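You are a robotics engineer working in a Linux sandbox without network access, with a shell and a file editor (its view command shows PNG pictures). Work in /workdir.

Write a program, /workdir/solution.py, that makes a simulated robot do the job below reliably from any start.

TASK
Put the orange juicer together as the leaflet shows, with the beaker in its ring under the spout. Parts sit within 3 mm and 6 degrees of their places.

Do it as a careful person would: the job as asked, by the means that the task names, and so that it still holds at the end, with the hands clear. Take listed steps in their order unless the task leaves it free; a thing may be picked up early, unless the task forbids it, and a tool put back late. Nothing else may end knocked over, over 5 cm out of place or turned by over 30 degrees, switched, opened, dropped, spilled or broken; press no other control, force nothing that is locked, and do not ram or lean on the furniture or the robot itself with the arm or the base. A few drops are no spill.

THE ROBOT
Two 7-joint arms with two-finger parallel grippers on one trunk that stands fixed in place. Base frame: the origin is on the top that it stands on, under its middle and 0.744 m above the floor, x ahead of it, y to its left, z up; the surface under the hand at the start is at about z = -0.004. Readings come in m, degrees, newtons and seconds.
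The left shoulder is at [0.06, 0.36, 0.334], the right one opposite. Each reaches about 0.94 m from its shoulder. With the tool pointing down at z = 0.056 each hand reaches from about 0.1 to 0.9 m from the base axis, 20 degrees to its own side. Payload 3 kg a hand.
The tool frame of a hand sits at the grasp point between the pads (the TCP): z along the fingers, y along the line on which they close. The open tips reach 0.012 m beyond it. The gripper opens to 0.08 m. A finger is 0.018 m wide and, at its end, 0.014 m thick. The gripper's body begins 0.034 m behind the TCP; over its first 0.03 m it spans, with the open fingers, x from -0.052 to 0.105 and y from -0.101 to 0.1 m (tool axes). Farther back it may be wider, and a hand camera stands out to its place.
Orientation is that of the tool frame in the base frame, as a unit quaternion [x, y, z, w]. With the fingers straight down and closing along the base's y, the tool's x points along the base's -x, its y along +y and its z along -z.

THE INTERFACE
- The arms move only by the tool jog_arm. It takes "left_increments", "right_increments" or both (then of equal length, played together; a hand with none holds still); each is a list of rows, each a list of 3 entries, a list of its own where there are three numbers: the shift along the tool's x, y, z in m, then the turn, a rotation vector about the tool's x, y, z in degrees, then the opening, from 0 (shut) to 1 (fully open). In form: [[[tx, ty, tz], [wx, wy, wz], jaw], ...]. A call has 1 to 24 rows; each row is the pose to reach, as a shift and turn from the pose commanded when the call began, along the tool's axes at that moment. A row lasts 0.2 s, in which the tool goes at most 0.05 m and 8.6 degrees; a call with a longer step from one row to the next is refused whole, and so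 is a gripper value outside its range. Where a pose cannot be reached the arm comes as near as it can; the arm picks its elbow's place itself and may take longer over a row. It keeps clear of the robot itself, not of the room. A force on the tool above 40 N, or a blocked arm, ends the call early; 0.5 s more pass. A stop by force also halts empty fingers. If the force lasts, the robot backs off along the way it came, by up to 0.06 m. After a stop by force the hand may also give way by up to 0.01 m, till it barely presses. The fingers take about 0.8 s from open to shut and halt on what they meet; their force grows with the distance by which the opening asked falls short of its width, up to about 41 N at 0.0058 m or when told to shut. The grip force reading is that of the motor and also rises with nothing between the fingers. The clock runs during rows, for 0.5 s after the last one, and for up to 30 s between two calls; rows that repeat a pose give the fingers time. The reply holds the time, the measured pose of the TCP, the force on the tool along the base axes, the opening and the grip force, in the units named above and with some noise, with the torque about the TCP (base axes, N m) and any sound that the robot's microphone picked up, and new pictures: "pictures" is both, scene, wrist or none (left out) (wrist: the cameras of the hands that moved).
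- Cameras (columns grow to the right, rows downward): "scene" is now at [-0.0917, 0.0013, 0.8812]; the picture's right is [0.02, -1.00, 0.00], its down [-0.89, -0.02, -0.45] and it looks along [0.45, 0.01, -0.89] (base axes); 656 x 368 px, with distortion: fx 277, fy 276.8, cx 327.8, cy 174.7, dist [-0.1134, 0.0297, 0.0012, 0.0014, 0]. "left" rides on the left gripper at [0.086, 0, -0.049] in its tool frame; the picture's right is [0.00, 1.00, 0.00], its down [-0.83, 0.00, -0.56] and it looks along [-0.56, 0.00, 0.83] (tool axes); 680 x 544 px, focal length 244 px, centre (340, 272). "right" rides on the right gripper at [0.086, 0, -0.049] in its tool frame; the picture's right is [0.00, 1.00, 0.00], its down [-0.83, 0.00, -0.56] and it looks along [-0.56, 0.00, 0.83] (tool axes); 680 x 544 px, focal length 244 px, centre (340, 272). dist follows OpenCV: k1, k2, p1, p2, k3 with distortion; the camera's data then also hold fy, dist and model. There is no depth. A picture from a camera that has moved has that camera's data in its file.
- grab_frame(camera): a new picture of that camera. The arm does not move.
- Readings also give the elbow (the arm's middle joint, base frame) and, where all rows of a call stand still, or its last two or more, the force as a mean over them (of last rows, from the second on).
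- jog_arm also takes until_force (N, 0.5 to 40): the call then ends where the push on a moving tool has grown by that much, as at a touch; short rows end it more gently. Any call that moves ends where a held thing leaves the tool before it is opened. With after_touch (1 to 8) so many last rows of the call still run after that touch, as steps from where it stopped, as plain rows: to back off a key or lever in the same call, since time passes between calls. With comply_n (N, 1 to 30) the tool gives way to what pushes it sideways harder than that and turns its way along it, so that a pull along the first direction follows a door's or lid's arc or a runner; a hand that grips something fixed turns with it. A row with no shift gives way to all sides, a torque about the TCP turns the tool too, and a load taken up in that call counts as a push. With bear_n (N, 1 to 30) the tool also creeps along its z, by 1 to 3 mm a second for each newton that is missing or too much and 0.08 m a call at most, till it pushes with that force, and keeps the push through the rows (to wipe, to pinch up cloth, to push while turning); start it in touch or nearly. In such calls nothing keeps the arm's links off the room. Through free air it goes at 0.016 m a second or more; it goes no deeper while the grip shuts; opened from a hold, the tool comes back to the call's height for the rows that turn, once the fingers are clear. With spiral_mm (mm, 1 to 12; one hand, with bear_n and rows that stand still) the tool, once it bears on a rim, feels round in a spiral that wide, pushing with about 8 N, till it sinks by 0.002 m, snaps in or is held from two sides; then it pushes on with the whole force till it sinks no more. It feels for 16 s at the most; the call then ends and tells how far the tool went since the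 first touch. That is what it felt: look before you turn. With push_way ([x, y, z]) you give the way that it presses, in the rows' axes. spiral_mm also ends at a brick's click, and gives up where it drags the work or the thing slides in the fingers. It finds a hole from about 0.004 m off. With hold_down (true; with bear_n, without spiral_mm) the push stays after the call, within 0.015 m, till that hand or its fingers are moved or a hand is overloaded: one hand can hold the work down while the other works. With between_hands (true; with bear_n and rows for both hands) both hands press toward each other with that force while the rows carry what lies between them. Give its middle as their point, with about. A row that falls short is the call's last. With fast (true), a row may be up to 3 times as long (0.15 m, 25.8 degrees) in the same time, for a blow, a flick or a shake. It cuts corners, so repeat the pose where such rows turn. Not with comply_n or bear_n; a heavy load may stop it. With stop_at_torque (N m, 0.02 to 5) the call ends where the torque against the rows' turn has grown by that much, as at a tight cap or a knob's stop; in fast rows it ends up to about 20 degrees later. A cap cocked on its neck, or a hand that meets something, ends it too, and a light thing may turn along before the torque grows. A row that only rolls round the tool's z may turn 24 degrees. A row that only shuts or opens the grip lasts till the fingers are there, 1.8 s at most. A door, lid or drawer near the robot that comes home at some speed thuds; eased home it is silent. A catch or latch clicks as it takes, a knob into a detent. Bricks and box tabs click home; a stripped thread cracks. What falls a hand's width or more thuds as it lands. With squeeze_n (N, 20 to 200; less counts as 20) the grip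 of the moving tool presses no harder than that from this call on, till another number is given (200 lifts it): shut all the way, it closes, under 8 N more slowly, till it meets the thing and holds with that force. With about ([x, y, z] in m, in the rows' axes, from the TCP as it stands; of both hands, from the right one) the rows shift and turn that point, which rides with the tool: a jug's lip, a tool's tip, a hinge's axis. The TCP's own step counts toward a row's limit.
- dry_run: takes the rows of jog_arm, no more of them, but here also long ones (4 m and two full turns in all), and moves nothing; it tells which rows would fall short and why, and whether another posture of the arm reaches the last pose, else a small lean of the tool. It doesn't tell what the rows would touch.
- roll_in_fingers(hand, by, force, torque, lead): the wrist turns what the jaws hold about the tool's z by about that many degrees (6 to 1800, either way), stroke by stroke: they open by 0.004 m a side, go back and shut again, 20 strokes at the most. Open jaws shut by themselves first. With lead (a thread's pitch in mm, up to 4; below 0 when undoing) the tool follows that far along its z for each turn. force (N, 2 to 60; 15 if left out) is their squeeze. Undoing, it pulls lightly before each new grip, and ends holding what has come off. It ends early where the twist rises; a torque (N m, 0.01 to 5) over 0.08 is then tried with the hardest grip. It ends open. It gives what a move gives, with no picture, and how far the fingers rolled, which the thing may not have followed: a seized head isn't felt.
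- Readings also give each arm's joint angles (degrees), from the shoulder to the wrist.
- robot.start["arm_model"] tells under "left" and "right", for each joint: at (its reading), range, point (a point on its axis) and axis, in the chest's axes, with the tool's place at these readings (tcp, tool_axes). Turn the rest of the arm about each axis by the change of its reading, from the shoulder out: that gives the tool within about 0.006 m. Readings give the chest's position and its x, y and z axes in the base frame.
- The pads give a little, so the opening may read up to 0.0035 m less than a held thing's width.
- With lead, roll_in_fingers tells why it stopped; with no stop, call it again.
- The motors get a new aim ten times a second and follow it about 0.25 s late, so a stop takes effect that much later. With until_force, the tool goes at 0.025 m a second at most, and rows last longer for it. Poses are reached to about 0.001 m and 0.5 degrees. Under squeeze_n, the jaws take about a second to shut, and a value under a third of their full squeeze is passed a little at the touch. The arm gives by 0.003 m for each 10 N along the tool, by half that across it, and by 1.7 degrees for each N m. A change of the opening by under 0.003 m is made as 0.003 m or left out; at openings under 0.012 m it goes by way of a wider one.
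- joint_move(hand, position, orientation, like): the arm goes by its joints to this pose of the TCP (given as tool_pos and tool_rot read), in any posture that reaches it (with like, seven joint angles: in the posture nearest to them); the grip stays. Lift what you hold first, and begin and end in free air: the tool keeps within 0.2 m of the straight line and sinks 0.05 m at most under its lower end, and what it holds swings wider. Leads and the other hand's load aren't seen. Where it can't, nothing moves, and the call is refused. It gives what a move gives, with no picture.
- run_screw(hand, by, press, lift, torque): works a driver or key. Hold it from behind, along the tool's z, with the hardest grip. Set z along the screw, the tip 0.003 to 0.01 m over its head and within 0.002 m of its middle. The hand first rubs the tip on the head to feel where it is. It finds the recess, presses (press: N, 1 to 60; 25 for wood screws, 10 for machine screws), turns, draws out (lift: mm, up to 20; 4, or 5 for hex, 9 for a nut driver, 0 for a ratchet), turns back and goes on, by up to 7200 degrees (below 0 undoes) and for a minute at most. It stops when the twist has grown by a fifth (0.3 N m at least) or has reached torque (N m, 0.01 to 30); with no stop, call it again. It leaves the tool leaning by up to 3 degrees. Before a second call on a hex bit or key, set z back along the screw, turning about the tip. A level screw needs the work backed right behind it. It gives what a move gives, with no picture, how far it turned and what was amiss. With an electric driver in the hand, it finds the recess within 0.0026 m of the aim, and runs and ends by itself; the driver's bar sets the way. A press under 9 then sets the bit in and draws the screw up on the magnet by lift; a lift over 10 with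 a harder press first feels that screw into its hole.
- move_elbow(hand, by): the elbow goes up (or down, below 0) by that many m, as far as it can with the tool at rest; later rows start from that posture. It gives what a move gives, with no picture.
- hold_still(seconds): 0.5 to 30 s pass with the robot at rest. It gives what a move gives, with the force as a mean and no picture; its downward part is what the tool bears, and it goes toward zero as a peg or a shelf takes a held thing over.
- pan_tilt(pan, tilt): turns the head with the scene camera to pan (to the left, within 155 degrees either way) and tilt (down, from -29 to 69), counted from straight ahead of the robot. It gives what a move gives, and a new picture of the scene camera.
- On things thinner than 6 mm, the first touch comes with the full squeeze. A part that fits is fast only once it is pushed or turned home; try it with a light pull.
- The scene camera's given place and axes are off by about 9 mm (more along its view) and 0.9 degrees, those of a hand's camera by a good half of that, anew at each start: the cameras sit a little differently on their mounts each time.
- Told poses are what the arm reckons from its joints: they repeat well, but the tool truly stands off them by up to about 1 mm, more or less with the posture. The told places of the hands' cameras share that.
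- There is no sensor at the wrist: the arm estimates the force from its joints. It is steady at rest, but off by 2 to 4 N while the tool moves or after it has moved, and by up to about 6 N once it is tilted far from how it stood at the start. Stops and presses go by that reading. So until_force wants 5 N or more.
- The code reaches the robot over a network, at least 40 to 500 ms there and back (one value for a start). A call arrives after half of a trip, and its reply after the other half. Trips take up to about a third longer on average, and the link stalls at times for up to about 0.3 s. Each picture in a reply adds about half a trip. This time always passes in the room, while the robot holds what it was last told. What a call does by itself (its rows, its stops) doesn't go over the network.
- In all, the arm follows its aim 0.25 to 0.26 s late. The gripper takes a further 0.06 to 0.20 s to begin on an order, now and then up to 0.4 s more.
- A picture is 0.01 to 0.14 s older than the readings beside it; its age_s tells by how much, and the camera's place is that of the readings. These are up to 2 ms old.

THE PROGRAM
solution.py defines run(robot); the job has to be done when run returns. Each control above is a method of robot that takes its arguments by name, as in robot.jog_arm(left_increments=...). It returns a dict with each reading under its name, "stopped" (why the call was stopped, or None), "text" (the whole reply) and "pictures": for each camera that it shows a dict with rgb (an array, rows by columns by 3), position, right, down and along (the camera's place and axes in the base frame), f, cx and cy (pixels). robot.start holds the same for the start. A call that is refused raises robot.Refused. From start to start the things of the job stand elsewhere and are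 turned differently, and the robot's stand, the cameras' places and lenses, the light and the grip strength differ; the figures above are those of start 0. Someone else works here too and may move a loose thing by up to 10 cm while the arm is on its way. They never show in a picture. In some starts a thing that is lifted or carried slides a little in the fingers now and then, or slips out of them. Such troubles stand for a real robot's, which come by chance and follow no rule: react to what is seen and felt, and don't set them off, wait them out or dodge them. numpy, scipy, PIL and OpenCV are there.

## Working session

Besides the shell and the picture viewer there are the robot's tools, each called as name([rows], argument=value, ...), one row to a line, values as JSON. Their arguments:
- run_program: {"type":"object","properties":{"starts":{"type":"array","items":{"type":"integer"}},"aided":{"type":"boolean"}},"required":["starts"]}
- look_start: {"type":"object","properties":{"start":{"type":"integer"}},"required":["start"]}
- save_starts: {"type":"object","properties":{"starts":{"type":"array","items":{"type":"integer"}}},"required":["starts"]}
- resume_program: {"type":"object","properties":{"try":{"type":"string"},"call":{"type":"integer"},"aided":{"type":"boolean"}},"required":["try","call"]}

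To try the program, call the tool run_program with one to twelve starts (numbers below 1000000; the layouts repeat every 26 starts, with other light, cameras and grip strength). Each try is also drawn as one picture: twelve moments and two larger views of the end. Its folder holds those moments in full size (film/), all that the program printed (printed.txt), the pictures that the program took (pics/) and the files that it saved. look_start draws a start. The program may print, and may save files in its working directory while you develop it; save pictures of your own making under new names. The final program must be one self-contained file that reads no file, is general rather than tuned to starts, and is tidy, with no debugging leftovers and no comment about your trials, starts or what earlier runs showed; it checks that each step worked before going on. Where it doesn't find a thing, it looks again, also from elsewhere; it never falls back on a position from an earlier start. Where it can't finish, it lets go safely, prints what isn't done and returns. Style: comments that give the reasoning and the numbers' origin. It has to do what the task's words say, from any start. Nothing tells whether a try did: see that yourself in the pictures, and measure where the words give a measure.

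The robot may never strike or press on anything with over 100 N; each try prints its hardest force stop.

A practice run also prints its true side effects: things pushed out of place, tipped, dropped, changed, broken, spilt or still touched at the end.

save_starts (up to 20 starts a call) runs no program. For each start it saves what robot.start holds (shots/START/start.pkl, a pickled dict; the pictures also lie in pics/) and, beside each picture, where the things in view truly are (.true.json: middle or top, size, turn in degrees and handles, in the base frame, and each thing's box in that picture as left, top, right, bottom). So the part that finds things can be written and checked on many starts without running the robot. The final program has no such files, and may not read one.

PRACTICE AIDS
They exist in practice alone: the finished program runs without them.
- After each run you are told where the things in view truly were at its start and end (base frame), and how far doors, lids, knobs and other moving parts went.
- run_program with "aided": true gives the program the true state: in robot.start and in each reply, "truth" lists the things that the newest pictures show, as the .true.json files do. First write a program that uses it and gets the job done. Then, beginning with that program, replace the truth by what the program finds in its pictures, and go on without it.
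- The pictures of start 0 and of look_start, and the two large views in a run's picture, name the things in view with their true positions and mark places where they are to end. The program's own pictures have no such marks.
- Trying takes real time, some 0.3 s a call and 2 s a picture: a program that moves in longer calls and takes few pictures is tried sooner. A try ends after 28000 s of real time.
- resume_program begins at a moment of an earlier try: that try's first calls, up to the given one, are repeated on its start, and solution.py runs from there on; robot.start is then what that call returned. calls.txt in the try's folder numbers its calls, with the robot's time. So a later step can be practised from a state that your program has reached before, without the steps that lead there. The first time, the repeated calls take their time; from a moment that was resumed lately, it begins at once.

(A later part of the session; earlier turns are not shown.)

```bash
cd /workdir/dev; ls -la . src; wc -l src/*; cat build.sh; cat ed.py; cat tail.py
```

```text
.:
total 576
drwxr-xr-x 3 agent agent   4096 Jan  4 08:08 .
drwxr-xr-x 7 agent agent   4096 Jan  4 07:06 ..
-rw-r--r-- 1 agent agent    894 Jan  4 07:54 anom.py
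-rw-r--r-- 1 agent agent    242 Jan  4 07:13 build.sh
-rw-r--r-- 1 agent agent   2386 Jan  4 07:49 c1.py
-rw-r--r-- 1 agent agent    957 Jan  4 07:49 c2.py
-rw-r--r-- 1 agent agent    825 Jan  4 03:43 c22.pkl
-rw-r--r-- 1 agent agent   1237 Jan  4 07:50 c3.py
-rw-r--r-- 1 agent agent    778 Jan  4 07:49 calls.py
-rw-r--r-- 1 agent agent    471 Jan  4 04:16 crop.py
-rw-r--r-- 1 agent agent    712 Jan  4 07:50 e1.py
-rw-r--r-- 1 agent agent   2447 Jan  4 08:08 e2.py
-rw-r--r-- 1 agent agent    496 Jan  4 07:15 ed.py
-rw-r--r-- 1 agent agent   1803 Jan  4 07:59 events.py
-rw-r--r-- 1 agent agent   4789 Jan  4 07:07 g1.py
-rw-r--r-- 1 agent agent    892 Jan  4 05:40 g2.py
-rw-r--r-- 1 agent agent    237 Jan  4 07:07 g3.py
-rw-r--r-- 1 agent agent   2447 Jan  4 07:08 geo.json
-rw-r--r-- 1 agent agent    717 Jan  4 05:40 geo.py
-rw-r--r-- 1 agent agent 261878 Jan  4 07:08 gstate.pkl
-rw-r--r-- 1 agent agent   1718 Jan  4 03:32 kin.py
-rw-r--r-- 1 agent agent   3320 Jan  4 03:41 meas.py
-rw-r--r-- 1 agent agent    508 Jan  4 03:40 mont.py
-rw-r--r-- 1 agent agent   3451 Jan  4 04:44 p1.py
-rw-r--r-- 1 agent agent   2102 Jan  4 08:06 p2.py
-rw-r--r-- 1 agent agent   3788 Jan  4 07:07 parts_template.txt
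-rw-r--r-- 1 agent agent   5071 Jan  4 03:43 pfit.py
-rw-r--r-- 1 agent agent   1899 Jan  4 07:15 replay.py
-rw-r--r-- 1 agent agent   1189 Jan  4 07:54 rl.py
drwxr-xr-x 2 agent agent   4096 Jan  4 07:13 src
-rw-r--r-- 1 agent agent    602 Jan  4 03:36 t1.py
-rw-r--r-- 1 agent agent    264 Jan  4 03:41 t2.py
-rw-r--r-- 1 agent agent    287 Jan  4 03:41 t3.py
-rw-r--r-- 1 agent agent   1789 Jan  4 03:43 t4.py
-rw-r--r-- 1 agent agent    729 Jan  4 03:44 t5.py
-rw-r--r-- 1 agent agent   1009 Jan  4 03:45 t6.py
-rw-r--r-- 1 agent agent   1210 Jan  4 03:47 t7.py
-rw-r--r-- 1 agent agent    556 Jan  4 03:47 t8.py
-rw-r--r-- 1 agent agent   2340 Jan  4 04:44 t9.py
-rw-r--r-- 1 agent agent   3765 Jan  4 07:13 tail.py
-rw-r--r-- 1 agent agent  42280 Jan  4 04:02 truths.pkl
-rw-r--r-- 1 agent agent    498 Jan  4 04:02 truths.py
-rw-r--r-- 1 agent agent    714 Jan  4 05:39 v1.py
-rw-r--r-- 1 agent agent   1741 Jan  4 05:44 v2.py
-rw-r--r-- 1 agent agent   1415 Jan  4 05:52 v3.py
-rw-r--r-- 1 agent agent    466 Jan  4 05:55 v4.py
-rw-r--r-- 1 agent agent    641 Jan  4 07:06 v5.py
-rw-r--r-- 1 agent agent    603 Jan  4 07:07 v6.py
-rw-r--r-- 1 agent agent    568 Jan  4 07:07 v7.py
-rw-r--r-- 1 agent agent    366 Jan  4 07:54 v8.py
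-rw-r--r-- 1 agent agent   2564 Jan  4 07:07 vlib.py
-rw-r--r-- 1 agent agent    652 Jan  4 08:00 w1.py
-rw-r--r-- 1 agent agent   1580 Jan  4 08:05 walls0.pkl
-rw-r--r-- 1 agent agent   1580 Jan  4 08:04 walls1.pkl
-rw-r--r-- 1 agent agent   1126 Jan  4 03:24 x1.py
-rw-r--r-- 1 agent agent   1834 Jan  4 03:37 x2.py
-rw-r--r-- 1 agent agent   5232 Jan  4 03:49 x3.py
-rw-r--r-- 1 agent agent   1262 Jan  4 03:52 x4.py
-rw-r--r-- 1 agent agent   3591 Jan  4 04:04 x5.py
-rw-r--r-- 1 agent agent   5247 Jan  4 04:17 x6.py
-rw-r--r-- 1 agent agent   5530 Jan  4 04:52 x6b.py
-rw-r--r-- 1 agent agent    828 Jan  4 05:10 x7.py
-rw-r--r-- 1 agent agent   3424 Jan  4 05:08 xaid.py
-rw-r--r-- 1 agent agent   2135 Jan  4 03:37 xgo.py
-rw-r--r-- 1 agent agent   2317 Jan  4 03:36 xkin.py
-rw-r--r-- 1 agent agent   2304 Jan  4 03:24 xlib.py

src:
total 100
drwxr-xr-x 2 agent agent  4096 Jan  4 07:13 .
drwxr-xr-x 3 agent agent  4096 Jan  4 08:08 ..
-rw-r--r-- 1 agent agent    59 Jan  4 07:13 00_head.py
-rw-r--r-- 1 agent agent  2463 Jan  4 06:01 10_geometry.py
-rw-r--r-- 1 agent agent  5450 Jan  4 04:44 20_kinematics.py
-rw-r--r-- 1 agent agent 12596 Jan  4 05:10 30_collision.py
-rw-r--r-- 1 agent agent  3530 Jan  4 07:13 40_arm.py
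-rw-r--r-- 1 agent agent  6738 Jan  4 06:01 50_shapes.py
-rw-r--r-- 1 agent agent  3387 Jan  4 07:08 55_parts.py
-rw-r--r-- 1 agent agent 12112 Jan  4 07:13 60_vision.py
-rw-r--r-- 1 agent agent 11164 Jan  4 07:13 65_world.py
-rw-r--r-- 1 agent agent  2383 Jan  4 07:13 68_plans.py
-rw-r--r-- 1 agent agent 16177 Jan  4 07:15 70_job.py
    1 src/00_head.py
   91 src/10_geometry.py
  108 src/20_kinematics.py
  247 src/30_collision.py
   92 src/40_arm.py
  142 src/50_shapes.py
   41 src/55_parts.py
  229 src/60_vision.py
  208 src/65_world.py
   50 src/68_plans.py
  334 src/70_job.py
 1543 total
cd /workdir/dev
if [ "$1" = final ]; then cat src/*.py > ../solution.py; else cat src/*.py tail.py $1 > ../solution.py; fi
python3 -m pyflakes ../solution.py 2>/dev/null; python3 -c "import ast;ast.parse(open('/workdir/solution.py').read())"
def sub(f,a,b,n=1):
    f='/workdir/dev/'+f; s=open(f).read(); assert s.count(a)>=1,(f,a); assert n==0 or s.count(a)==1,('many',f,a); open(f,'w').write(s.replace(a,b))
def between(f,a,b,new):
    f='/workdir/dev/'+f; s=open(f).read(); i=s.index(a); j=s.index(b,i+1) if b else len(s); open(f,'w').write(s[:i]+new+s[j:])
G,K,C,A,S,V,W,PL,J=['src/'+x for x in ('10_geometry.py','20_kinematics.py','30_collision.py','40_arm.py','50_shapes.py','60_vision.py','65_world.py','68_plans.py','70_job.py')]


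# ---- development only
import pickle,time,traceback
np.set_printoptions(precision=1,suppress=True,linewidth=200)
NAMES={'juicer base':'base','juice beaker':'beaker','drive spindle':'spindle','spindle holder':'holder','juicer bowl':'bowl','pulp strainer':'strainer','lemon cone':'lemon cone','orange cone':'orange cone','dust cover':'cover','leaflet':'leaflet'}
LOG=[]; TR={}; OUT=[]
def P(*a): OUT.append(f'[{len(LOG)-1}] '+' '.join(f'{x:.2f}' if isinstance(x,(float,np.floating)) else str(x) for x in a)); ECHO and print(OUT[-1],flush=True)
ECHO=False
def tfr(n):
    t=TR[n]; return upright(*t['centre'][:2],t['foot_top_z'][0],t['yaw'])@pose((0,{'base':0.04,'bowl':0.0155}.get(n,0),0))
def err(n,f):
    if n not in TR: return f'{f[:3,3]*1000} yaw {yaw_of(f):.1f} tilt {tilt_of(f):.1f}'
    return f"err {(f-tfr(n))[:3,3]*1000}"+(f" yaw {wrapped(yaw_of(f)-TR[n]['yaw'],PERIODS[n]):.1f}" if n in PERIODS else '')+(f" tilt {tilt_of(f):.1f}/{TR[n]['tilt']}" if tilt_of(f)>0.2 or TR[n]['tilt'] else '')
def note(c,a,r):
    LOG.append((c,a,r if isinstance(r,str) else {**r,'pictures':{k:{q:v for q,v in p.items() if q!='rgb'} for k,p in (r.get('pictures') or {}).items()}}))
    if isinstance(r,str): return P('REFUSED',c,r[:150])
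    for t in r.get('truth',[]) if c in('grab_frame','start') else []:
        if t['name'] in NAMES: TR[NAMES[t['name']]]=t
    if r.get('stopped') and 'as much as' not in r['stopped']: P('STOPPED',c,r['stopped'][:200])
    if 'spiral_mm' in a: P('spiral',[l[:160] for l in r['text'].split('\n') if not l.startswith(('left','right','chest','head','time','truth'))])
def wrap(cls,name,after,before=None):
    f=getattr(cls,name)
    def g(*a,**k):
        b=before(*a,**k) if before else None; r=f(*a,**k); after and after(r,b,*a,**k); return r
    setattr(cls,name,g)
_call=Link.call
def call(s,c,**a):
    try: r=_call(s,c,**a)
    except s.robot.Refused as e: note(c,a,str(e)); raise
    note(c,a,r); return r
Link.call=call
SC=[]
wrap(World,'refine',lambda r,b,*a,**k:SC.append(round(float(r[0]),2)))
def fol(r,b,w,n,v,*a,**k):
    d=apart(b,w.frame(n))*1000
    if n in CUR or d>5 or not r: P('   follow',n,len(v),r,SC[:],f'moved {d:.1f}',err(n,w.frame(n)))
CUR=['base','']
wrap(World,'follow',fol,lambda w,n,*a,**k:(SC.clear(),w.frame(n))[1])
wrap(World,'discover',lambda r,b,w,v:P('discover',len(v),w.table*1000,*[f'\n      {n} {err(n,w.frame(n))}' for n in w.bodies],[mm6(twist_between(np.eye(4),x.mount)) for x in dict.fromkeys(q.arm for q in v)]))
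def mm6(t): return np.r_[t[:3]*1000,np.degrees(t[3:])]
wrap(Job,'measure_grip',lambda r,b,j,a,v:P('   grip',*[x[0] for x in r or []],'change',mm6(twist_between(np.eye(4),inverse(a.grip)@b)),'w',a.width*1000,err(a.part.name,a.held)),lambda j,a,v:a.grip)
wrap(Job,'plans',lambda r,b,j,p,*a:(CUR.__setitem__(1,p.name),P('PLAN',p.name,len(r),[(round(float(c),1),a.side,round(tilt_of(g@pose(axes=FINGERS_DOWN)))) for c,a,g in r[:2]],'cpu',round(time.process_time()-b),'t',j.link.readings['time'])),lambda *a:time.process_time())
wrap(Job,'lower',lambda r,b,j,a,d:a.part and P('   lower',(a.held-j.world.seat(a.part.name))[:3,3]*1000,'F',a.reading('force')))
wrap(Job,'travel',lambda r,b,j,a,g:(not r or len(LOG)-b>3) and P('   travel',a.side,r,len(LOG)-b,g.round()),lambda *a:len(LOG))
wrap(Arm,'can_slide',lambda r,b,a,t:r or P('   CANNOT SLIDE',a.link.readings['text'][:300]))
_run=run; _print=print
def print(*a,**k):
    _print(*a,**k)
    if not k: OUT.append(f'[{len(LOG)-1}] >>> '+' '.join(map(str,a)))
def run(robot):
    note('start',{},robot.start)
    try: _run(robot)
    except Exception: print(traceback.format_exc()[-1200:])
    finally:
        P('END cpu',time.process_time()); pickle.dump(LOG,open('log.pkl','wb')); open('dev.txt','w').write('\n'.join(OUT)+'\n')
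```

```bash
cd /workdir/dev; cat src/00_head.py src/10_geometry.py src/20_kinematics.py src/30_collision.py
```

```text
"""Put the orange juicer together as its leaflet shows."""
from copy import copy
from dataclasses import dataclass, field

import cv2
import numpy as np
from scipy.spatial import ConvexHull
from scipy.spatial.transform import Rotation


class Trouble(Exception):
    """A step did not work; the message says what was seen or felt."""


# ---------------------------------------------------------------------------
# Poses: 4 x 4 matrices, lengths in metres, angles in degrees
# ---------------------------------------------------------------------------
X, Y, Z = 0, 1, 2
UP = np.array([0.0, 0.0, 1.0])
FINGERS_DOWN = np.diag([-1.0, 1.0, -1.0])


def rot(axis, degrees):
    """Rotation matrices about a coordinate axis, for one angle or an array."""
    angle = np.radians(np.asarray(degrees, float))
    i, j = (axis + 1) % 3, (axis + 2) % 3
    matrix = np.zeros(angle.shape + (3, 3))
    matrix[..., axis, axis] = 1
    matrix[..., i, i] = matrix[..., j, j] = np.cos(angle)
    matrix[..., j, i] = np.sin(angle)
    matrix[..., i, j] = -np.sin(angle)
    return matrix


def pose(position=(0, 0, 0), axes=np.eye(3)):
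    matrix = np.eye(4)
    matrix[:3, :3], matrix[:3, 3] = axes, position
    return matrix


def upright(x, y, z, yaw=0.0):
    return pose((x, y, z), rot(Z, yaw))


def shifted(frame, step):
    """The frame moved by a step given in base axes."""
    return pose(frame[:3, 3] + step, frame[:3, :3])


def raised(frame, height):
    return shifted(frame, height * UP)


def inverse(frame):
    return pose(-frame[:3, 3] @ frame[:3, :3], frame[:3, :3].T)


def nudged(frame, twist):
    """The frame moved by a shift and a rotation vector (radians), both along its own axes."""
    return frame @ pose(twist[:3], Rotation.from_rotvec(twist[3:]).as_matrix())


def twist_between(a, b):
    move = inverse(a) @ b
    return np.concatenate([move[:3, 3], Rotation.from_matrix(move[:3, :3]).as_rotvec()])


def placed(frame, points):
    return np.asarray(points) @ frame[:3, :3].T + frame[:3, 3]


def yaw_of(frame):
    return np.degrees(np.arctan2(frame[1, 0] - frame[0, 1], frame[0, 0] + frame[1, 1]))


def tilt_of(frame):
    return np.degrees(np.arccos(np.clip(frame[2, 2], -1, 1)))


def wrapped(angle, period=360.0):
    return (angle + period / 2) % period - period / 2


def apart(a, b):
    """Distance between two frames as seen from above."""
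    return np.linalg.norm(a[:2, 3] - b[:2, 3])


def unit(vectors):
    return vectors / (np.linalg.norm(vectors, axis=-1, keepdims=True) + 1e-12)


# ---------------------------------------------------------------------------
# Arm kinematics. Link lengths, signs and ranges are those of the robot's
# arm_model with all joints turned to zero.
# ---------------------------------------------------------------------------
SIDES = ("left", "right")
SHOULDER = {"left": np.array([0.06, 0.36, 0.334]), "right": np.array([0.06, -0.36, 0.334])}
JOINT_SIGNS = {"left": np.array([-1.0, 1, -1, 1, -1, 1, -1]), "right": np.ones(7)}
JOINT_RANGE = np.array([[-164.0, 164], [-99, 99], [-164, 164], [6, 170],
                        [-164, 164], [-33, 179], [-209, 119]])  # the elbow folds shut at 170
SHOULDER_TO_ELBOW = np.array([0.0825, 0, 0.316])
ELBOW_TO_WRIST = np.array([-0.0825, 0, 0.384])
WRIST_TO_TCP = np.array([-0.088, 0, 0.207])
LAST_JOINT_SAMPLES = np.arange(-205.0, 116.0, 5.0)


def link_frames(side, joints):
    """(origin, axes) of shoulder, upper arm, forearm, wrist and tool, for postures (..., 7)."""
    q = np.asarray(joints, float) * JOINT_SIGNS[side]
    leaning = rot(Z, q[..., 0]) @ rot(Y, q[..., 1])
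    upper = leaning @ rot(Z, q[..., 2])
    elbow = SHOULDER[side] + upper @ SHOULDER_TO_ELBOW
    bent = upper @ rot(Y, q[..., 3])
    wrist = elbow + bent @ ELBOW_TO_WRIST
    forearm = bent @ rot(Z, q[..., 4])
    last = forearm @ rot(Y, q[..., 5])
    tool = wrist + last @ WRIST_TO_TCP, last @ rot(Z, q[..., 6])
    return (SHOULDER[side], leaning), (elbow, upper), (wrist, forearm), (wrist, last), tool


def tool_pose(side, joints):
    return pose(*link_frames(side, joints)[-1])


def postures(side, tool):
    """All postures that reach a tool pose, in closed form; NaN where there is none.

    The last joint's angle is the free parameter. It fixes the wrist's place, whose distance
    from the shoulder gives the elbow's bend. Wrist and shoulder each have two solutions.
    """
    signs = JOINT_SIGNS[side]
    q7 = LAST_JOINT_SAMPLES * signs[6]
    last = tool[:3, :3] @ rot(Z, -q7)
    reach = SHOULDER[side] - tool[:3, 3] + last @ WRIST_TO_TCP
    a, b = np.linalg.norm(SHOULDER_TO_ELBOW), np.linalg.norm(ELBOW_TO_WRIST)
    straight = np.arcsin(SHOULDER_TO_ELBOW[0] / a) - np.arcsin(ELBOW_TO_WRIST[0] / b)
    found = []
    with np.errstate(invalid="ignore"):
        q4 = np.degrees(straight + np.arccos(((reach ** 2).sum(1) - a * a - b * b) / (2 * a * b)))
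        in_forearm = -(rot(Y, -q4) @ SHOULDER_TO_ELBOW + ELBOW_TO_WRIST)
        in_last = np.einsum("nji,nj->ni", last, reach)
        spread = np.arccos(in_forearm[:, Z] / np.hypot(in_last[:, X], in_last[:, Z]))
        for wrist_way in (1, -1):
            q6 = np.degrees(np.arctan2(-in_last[:, X], in_last[:, Z]) + wrist_way * spread)
            turned = np.einsum("nij,nj->ni", rot(Y, q6), in_last)
            q5 = np.degrees(np.arctan2(0, in_forearm[:, X]) - np.arctan2(turned[:, Y], turned[:, X]))
            upper = last @ rot(Y, -q6) @ rot(Z, -q5) @ rot(Y, -q4)
            for way in (1, -1):
                q1 = np.degrees(np.arctan2(way * upper[:, 1, 2], way * upper[:, 0, 2]))
                q2 = way * np.degrees(np.arccos(np.clip(upper[:, 2, 2], -1, 1)))
                q3 = np.degrees(np.arctan2(way * upper[:, 2, 1], -way * upper[:, 2, 0]))
                found.append(np.stack([q1, q2, q3, q4, q5, q6, q7], 1) * signs)
    middle = JOINT_RANGE.mean(1)
    return wrapped(np.concatenate(found) - middle) + middle


def joint_room(joints):
    """Degrees left to the nearest joint limit; negative beyond it or without a solution."""
    room = np.minimum(joints - JOINT_RANGE[:, 0], JOINT_RANGE[:, 1] - joints).min(-1)
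    return np.nan_to_num(room, nan=-1.0)


def reaching(side, tool, room=2.0):
    joints = postures(side, tool)
    return joints[joint_room(joints) > room]


def awkwardness(side, joints):
    """Low for a posture with the elbow up, an untwisted arm and room in every joint."""
    elbow_height = link_frames(side, joints)[1][0][..., Z]
    twist = np.abs(joints[..., [0, 2, 4]]) @ [0.004, 0.008, 0.006]
    return twist + 8 * np.maximum(0.58 - elbow_height, 0) + 0.15 * np.maximum(14 - joint_room(joints), 0)


def follow(side, joints, tools):
    """Postures (len(tools), n, 7) that the least joint motion passes on a way through tool poses.

    This is close to what the arm does by itself in a jog; like the arm, it spares a joint
    that nears its limit. A posture that loses the way turns to NaN.
    """
    nudges = np.vstack([np.zeros(7), 0.01 * np.eye(7)])
    passed = []
    for tool in tools:
        for _ in range(5):
            tcp, axes = link_frames(side, joints[:, None] + nudges)[-1]
            turn = np.cross(axes, tool[:3, :3], axisa=-2, axisb=-2).sum(-2) / 2
            miss = np.concatenate([tool[:3, 3] - tcp, 0.3 * turn], -1)
            slope = (miss[:, :1] - miss[:, 1:]) / 0.01
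            ease = np.ones(joints.shape + (1,))
            for _ in range(2):
                damped = np.swapaxes(slope, 1, 2) @ (ease * slope) + 1e-9 * np.eye(6)
                step = (ease * slope @ np.linalg.solve(damped, miss[:, 0, :, None]))[..., 0]
                room = np.where(step > 0, JOINT_RANGE[:, 1] - joints, joints - JOINT_RANGE[:, 0])
                ease = np.clip((room - 4) / 10, 0.1, 1)[..., None] ** 2
            joints = joints + step / np.maximum(np.abs(step).max(1, keepdims=True) / 12, 1)
        passed.append(np.where(np.linalg.norm(miss[:, :1], axis=2) < 0.001, joints, np.nan))
    return np.array(passed)


# ---------------------------------------------------------------------------
# Clearances. The moving arm is a set of balls, whatever stands still a set of prisms.
# The robot's sizes come from its data sheet and from calibrated pictures of it.
# ---------------------------------------------------------------------------
def prism(frame, half_x, half_y, radius, bottom, top, padding=0.0):
    """A rectangle with a border of radius around it, drawn out along the frame's z, then padded."""
    return frame @ pose((0, 0, (bottom + top) / 2)), (half_x, half_y, (top - bottom) / 2, radius, padding)


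def rod(start, end, radius):
    start, end = np.asarray(start, float), np.asarray(end, float)
    axes = Rotation.align_vectors([end - start], [UP])[0].as_matrix()
    return prism(pose(start, axes), 0, 0, radius, 0, np.linalg.norm(end - start))


def gaps(prisms, points):
    """Signed distances (..., prisms) from points (..., 3) to the prisms."""
    frames, sizes = (np.array(column, np.float32) for column in zip(*prisms))
    flat = points.reshape(-1, 3).astype(np.float32)
    over = [np.abs(flat @ frames[:, :3, k].T - (frames[:, :3, k] * frames[:, :3, 3]).sum(1)) - sizes[:, k]
            for k in (X, Y, Z)]
    aside = np.sqrt(np.maximum(over[X], 0) ** 2 + np.maximum(over[Y], 0) ** 2) - sizes[:, 3]
    outside = np.sqrt(np.maximum(aside, 0) ** 2 + np.maximum(over[Z], 0) ** 2)
    inside = np.minimum(np.maximum(aside, over[Z]), 0)
    return (outside + inside - sizes[:, 4]).reshape(points.shape[:-1] + (-1,))


def balls(xs, ys, zs, radius):
    return np.array([(x, y, z, radius) for x in xs for y in ys for z in zs], float)


LINK_BALLS = [  # in the order of link_frames
    np.vstack([balls([0], [-0.08, -0.03, 0.03, 0.08], [0], 0.058), balls([0], [-0.035], [-0.06], 0.06),
               balls([0], [0.035], [0.06], 0.06), balls([0], [0], [0.12, 0.17], 0.06)]),
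    np.vstack([balls([-0.0825], [0], [-0.1], 0.06), balls([-0.045], [0.025], [-0.045], 0.058),
               balls([0], [-0.06, 0, 0.06], [0], 0.056)]),
    np.vstack([balls([0], [0], [-0.33, -0.28, -0.22], 0.06), balls([0], [0.045], [-0.175], 0.046),
               balls([0], [0.085], [-0.125, -0.07], 0.036), balls([0], [-0.005, 0.04, 0.082], [0], 0.052)]),
    balls([-0.088], [0], [-0.04, 0.015, 0.07], 0.05),
    np.vstack([balls([-0.055, 0.055], [0], [-0.122], 0.03), balls([0], [-0.06, 0.06], [-0.122], 0.03)])]
LINK_RADII = np.vstack(LINK_BALLS)[:, 3]
SHOULDER_BALLS = slice(0, 8)
BEYOND_ELBOW_BALLS = slice(16, None)
HAND_BALLS = np.vstack([
    balls([-0.02, 0.02], np.linspace(-0.095, 0.095, 9), [-0.04], 0.006),  # underside of the body
    balls([0], np.linspace(-0.075, 0.075, 5), [-0.075], 0.03),
    balls([-0.046], [-0.012, 0.012], [-0.052], 0.007),  # the box on its back
    balls([0.094], [-0.008, 0.008], [-0.05], 0.016),  # the camera
    balls([0.05, 0.072], [0], [-0.064], 0.012)])  # its stalk
TRUNK = [rod((-0.007, 0, 0.1), (-0.19, 0, 0.95), 0.025),  # the head's pole
         prism(upright(-0.015, 0, 0), 0.075, 0.025, 0.01, 0, 0.107),  # its clamp
         prism(upright(0, 0, 0), 0, 0, 0.055, 0, 0.06)]
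for _shoulder in SHOULDER.values():
    _foot = upright(*_shoulder[:2], 0)
    TRUNK += [prism(_foot, 0, 0, 0.07, 0, 0.3),
              prism(_foot @ pose((-0.04, 0, 0)), 0.04, 0, 0.082, 0, 0.135),
              prism(_foot @ pose((-0.065, 0, 0)), 0.06, 0.07, 0.03, 0, 0.03)]


def hand_balls(opening, load=None):
    """Balls round hand, fingers and what they hold, in the tool frame."""
    pad = opening / 2 + 0.007
    fingers = [balls([-0.003, 0.003], [-pad, pad], [0.005, -0.006], 0.007),
               balls([0], [-pad - 0.008, pad + 0.008], [-0.022], 0.011)]
    return np.vstack([HAND_BALLS] + fingers + ([] if load is None else [load]))


def ball_centres(origin, axes, cover):
    return origin[..., None, :] + cover[:, :3] @ np.swapaxes(axes, -1, -2)


def ball_clearance(prisms, origin, axes, cover):
    """Clearances (..., prisms) of a set of balls from each prism."""
    return (gaps(prisms, ball_centres(origin, axes, cover)) - cover[:, 3:]).min(-2)


def link_centres(side, joints):
    return np.concatenate([ball_centres(*frame, cover)
                           for frame, cover in zip(link_frames(side, joints), LINK_BALLS)], -2)


def arm_clearance(side, joints, prisms, hand):
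    """Clearance of the links from the prisms, and of links and hand from their own shoulder."""
    centres = link_centres(side, joints)
    from_prisms = gaps(prisms, centres[:, SHOULDER_BALLS.stop:]).min(2) - LINK_RADII[SHOULDER_BALLS.stop:]
    far = np.hstack([centres[:, BEYOND_ELBOW_BALLS], ball_centres(*link_frames(side, joints)[-1], hand)])
    radii = np.concatenate([LINK_RADII[BEYOND_ELBOW_BALLS], hand[:, 3]])[:, None] + LINK_RADII[SHOULDER_BALLS]
    from_shoulder = np.linalg.norm(far[:, :, None] - centres[:, None, SHOULDER_BALLS], axis=3) - radii
    return np.minimum(from_prisms.min(1), from_shoulder.min((1, 2)))


def arm_prisms(side, joints):
    """An arm that stands still, as an obstacle for the other, with 0.015 m to spare."""
    links = [prism(pose(centre), 0, 0, 0, 0, 0, radius + 0.015)
             for centre, radius in zip(link_centres(side, joints), LINK_RADII)]
    return links + [prism(tool_pose(side, joints) @ pose((0.026, 0, 0)), 0.08, 0.1, 0, -0.11, 0.012, 0.015)]


class Router:
    """Finds straight joint moves that lead from one posture to another through free air.

    The arm keeps a margin from everything, and the hand stays above a floor height. An end
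    that breaks these rules may be left or reached on a slope that leads out of the breach.
    """
    MARGIN = 0.03
    WEIGHTS = np.array([1, 1.5, 1, 1, 0.7, 0.7, 0.4])  # how far each joint swings the arm

    def __init__(self, side, start, goal, prisms, hand, floor, max_tilt, rng):
        self.side, self.prisms, self.hand, self.floor, self.rng = side, prisms, hand, floor, rng
        self.ends = np.array([start, goal])
        self.end_places, self.end_gaps, self.end_lows, end_tilts = self.measure(self.ends)
        self.max_tilt = max(max_tilt, end_tilts.max() + 10)
        self.room = min(joint_room(self.ends).min() - 0.1, 7)

    def measure(self, joints):
        tcp, axes = link_frames(self.side, joints)[-1]
        centres = ball_centres(tcp, axes, self.hand)
        gap = np.minimum((gaps(self.prisms, centres).min(-1) - self.hand[:, 3]).min(-1),
                         arm_clearance(self.side, joints, self.prisms, self.hand))
        lowest = (centres[..., Z] - self.hand[:, 3]).min(-1)
        return tcp, gap, lowest, np.degrees(np.arccos(np.clip(-axes[:, 2, 2], -1, 1)))

    def allowed(self, joints):
        tcp, gap, lowest, tilt = self.measure(joints)
        away = np.linalg.norm(tcp[:, None] - self.end_places, axis=2)
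        # Past these angles the elbow swings out behind, and the hand folds back on the forearm.
        return ((gap >= np.minimum((self.end_gaps - 0.002 + 0.15 * away).min(1), self.MARGIN))
                & (lowest >= np.minimum((self.end_lows - 0.015 + 0.3 * away).min(1), self.floor))
                & (tilt <= self.max_tilt) & (joint_room(joints) >= self.room)
                & (joints[:, 1] > min(-45, self.ends[:, 1].min() - 5)) & (joints[:, 5] < 125))

    def line(self, a, b):
        return np.linspace(a, b, 3 + int(self.length(a, b) / 2.5))

    def length(self, a, b):
        return np.linalg.norm((a - b) * self.WEIGHTS, axis=-1)

    def clear(self, a, b):
        return self.allowed(self.line(a, b)).all()

    def grow(self, tree, target, reach):
        """Extend a tree of ways toward a posture; returns the new way, or None if it is stuck."""
        way = tree[self.length(np.array([way[-1] for way in tree]), target).argmin()]
        share = min(reach / (self.length(way[-1], target) + 1e-9), 1)
        line = self.line(way[-1], way[-1] + share * (target - way[-1]))
        free = np.cumprod(self.allowed(line)).sum()
        if free < min(len(line), 6):
            return None
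        tree.append(way + [line[-1 if free == len(line) else free - 3]])
        return tree[-1]

    def search(self):
        """RRT-connect: trees from both ends grow toward random postures and toward each other."""
        start, goal = self.ends
        trees = [[start]], [[goal]]
        for turn in range(1200):
            own = turn % 2
            if turn < 8:
                above = reaching(self.side, raised(tool_pose(self.side, self.ends[own]), 0.05 * (1 + turn // 2)))
                target = above[self.length(above, self.ends[own]).argmin()] if len(above) else self.ends[own]
            else:
                target = (start + self.rng.uniform(-0.1, 1.1, 7) * (goal - start)
                          + self.rng.normal(size=7) * 25 * self.rng.uniform(0.3, 1.5 + turn / 400)
                          + self.rng.uniform() * np.array([0, -25, 0, -25, 0, 30, 0]))
            way = self.grow(trees[own], target, 70)
            back = way and self.grow(trees[1 - own], way[-1], np.inf)
            if back and self.length(back[-1], way[-1]) < 1e-6:
                return (way + back[-2::-1])[::1 - 2 * own]
        return None

    def tighten(self, way):
        """Drop the corners that can be cut, and pull the others in."""
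        for _ in range(12):
            k = 1
            while k < len(way) - 1:
                if self.clear(way[k - 1], way[k + 1]):
                    del way[k]
                    continue
                aim = way[k - 1] + self.rng.uniform() * (way[k + 1] - way[k - 1])
                moved = way[k] + self.rng.uniform(0, 0.8, 7) * (aim - way[k])
                if self.clear(way[k - 1], moved) and self.clear(moved, way[k + 1]):
                    way[k] = moved
                k += 1
        return way

    def split(self, a, b):
        """joint_move refuses to sink 0.05 m or stray 0.2 m from the straight line; stay well within."""
        tcp = link_frames(self.side, self.line(a, b))[-1][0]
        stray = np.linalg.norm(tcp - np.linspace(tcp[0], tcp[-1], len(tcp)), axis=1).max()
        if stray < 0.12 and tcp[:, Z].min() > min(tcp[0, Z], tcp[-1, Z]) - 0.03:
            return [b]
        return self.split(a, (a + b) / 2) + self.split((a + b) / 2, b)

    def route(self):
        """The postures to hop to, or None."""
        way = list(self.ends) if self.clear(*self.ends) else self.search()
        if way is None:
            return None
        way = self.tighten(way)
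        return [hop for a, b in zip(way, way[1:]) for hop in self.split(a, b)]


@dataclass
class Approach:
    """A jog that is clear from its first tool pose to its last, and the posture to begin it in."""
    tools: list
    joints: np.ndarray
    cost: float


def in_steps(tools, step):
    """Tool poses at most a step apart along straight moves between the given ones."""
    fine = [tools[0]]
    for a, b in zip(tools, tools[1:]):
        count = 1 + int(np.linalg.norm(b[:3, 3] - a[:3, 3]) / step)
        fine += [pose(a[:3, 3] + (b - a)[:3, 3] * (k + 1) / count, b[:3, :3]) for k in range(count)]
    return fine


def find_approaches(side, ways, prisms, hand, now, count=1):
    """The best few of the offered ways, each a (tool poses, cost) pair, that an arm can go."""
    offers = []
    for tools, cost in ways:
        fine = np.array(in_steps(tools, 0.02))
        gap = ball_clearance(prisms, fine[:, :3, 3], fine[:, :3, :3], hand).min(0)
        joints = reaching(side, tools[-1]) if gap.min() > 0.003 else []
        if len(joints):
            costs = (cost + 40 * np.maximum(0.025 - gap, 0).sum() + awkwardness(side, joints)
                     + 0.001 * np.abs(joints - now).sum(1))
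            order = np.argsort(costs)
            tried = np.concatenate([order[:4], order[4::max(len(order) // 8, 1)]])
            offers.append((costs.min(), fine, tools, joints[tried], costs[tried]))
    found = []
    for least, fine, tools, joints, costs in sorted(offers, key=lambda offer: offer[0]):
        if len(found) >= count and found[count - 1].cost < least:
            break
        passed = follow(side, joints, fine[::-1])
        gap = arm_clearance(side, passed.reshape(-1, 7), prisms, hand).reshape(len(fine), -1).min(0)
        room = joint_room(passed).min(0)
        costs = costs + 0.15 * np.maximum(12 - room, 0) + 40 * np.maximum(0.025 - gap, 0)
        costs[~((room > 1.5) & (gap > 0.008))] = np.inf
        if np.isfinite(costs.min()):
            found.append(Approach(tools, passed[-1, costs.argmin()], costs.min()))
            found.sort(key=lambda approach: approach.cost)
    return found[:count]
```

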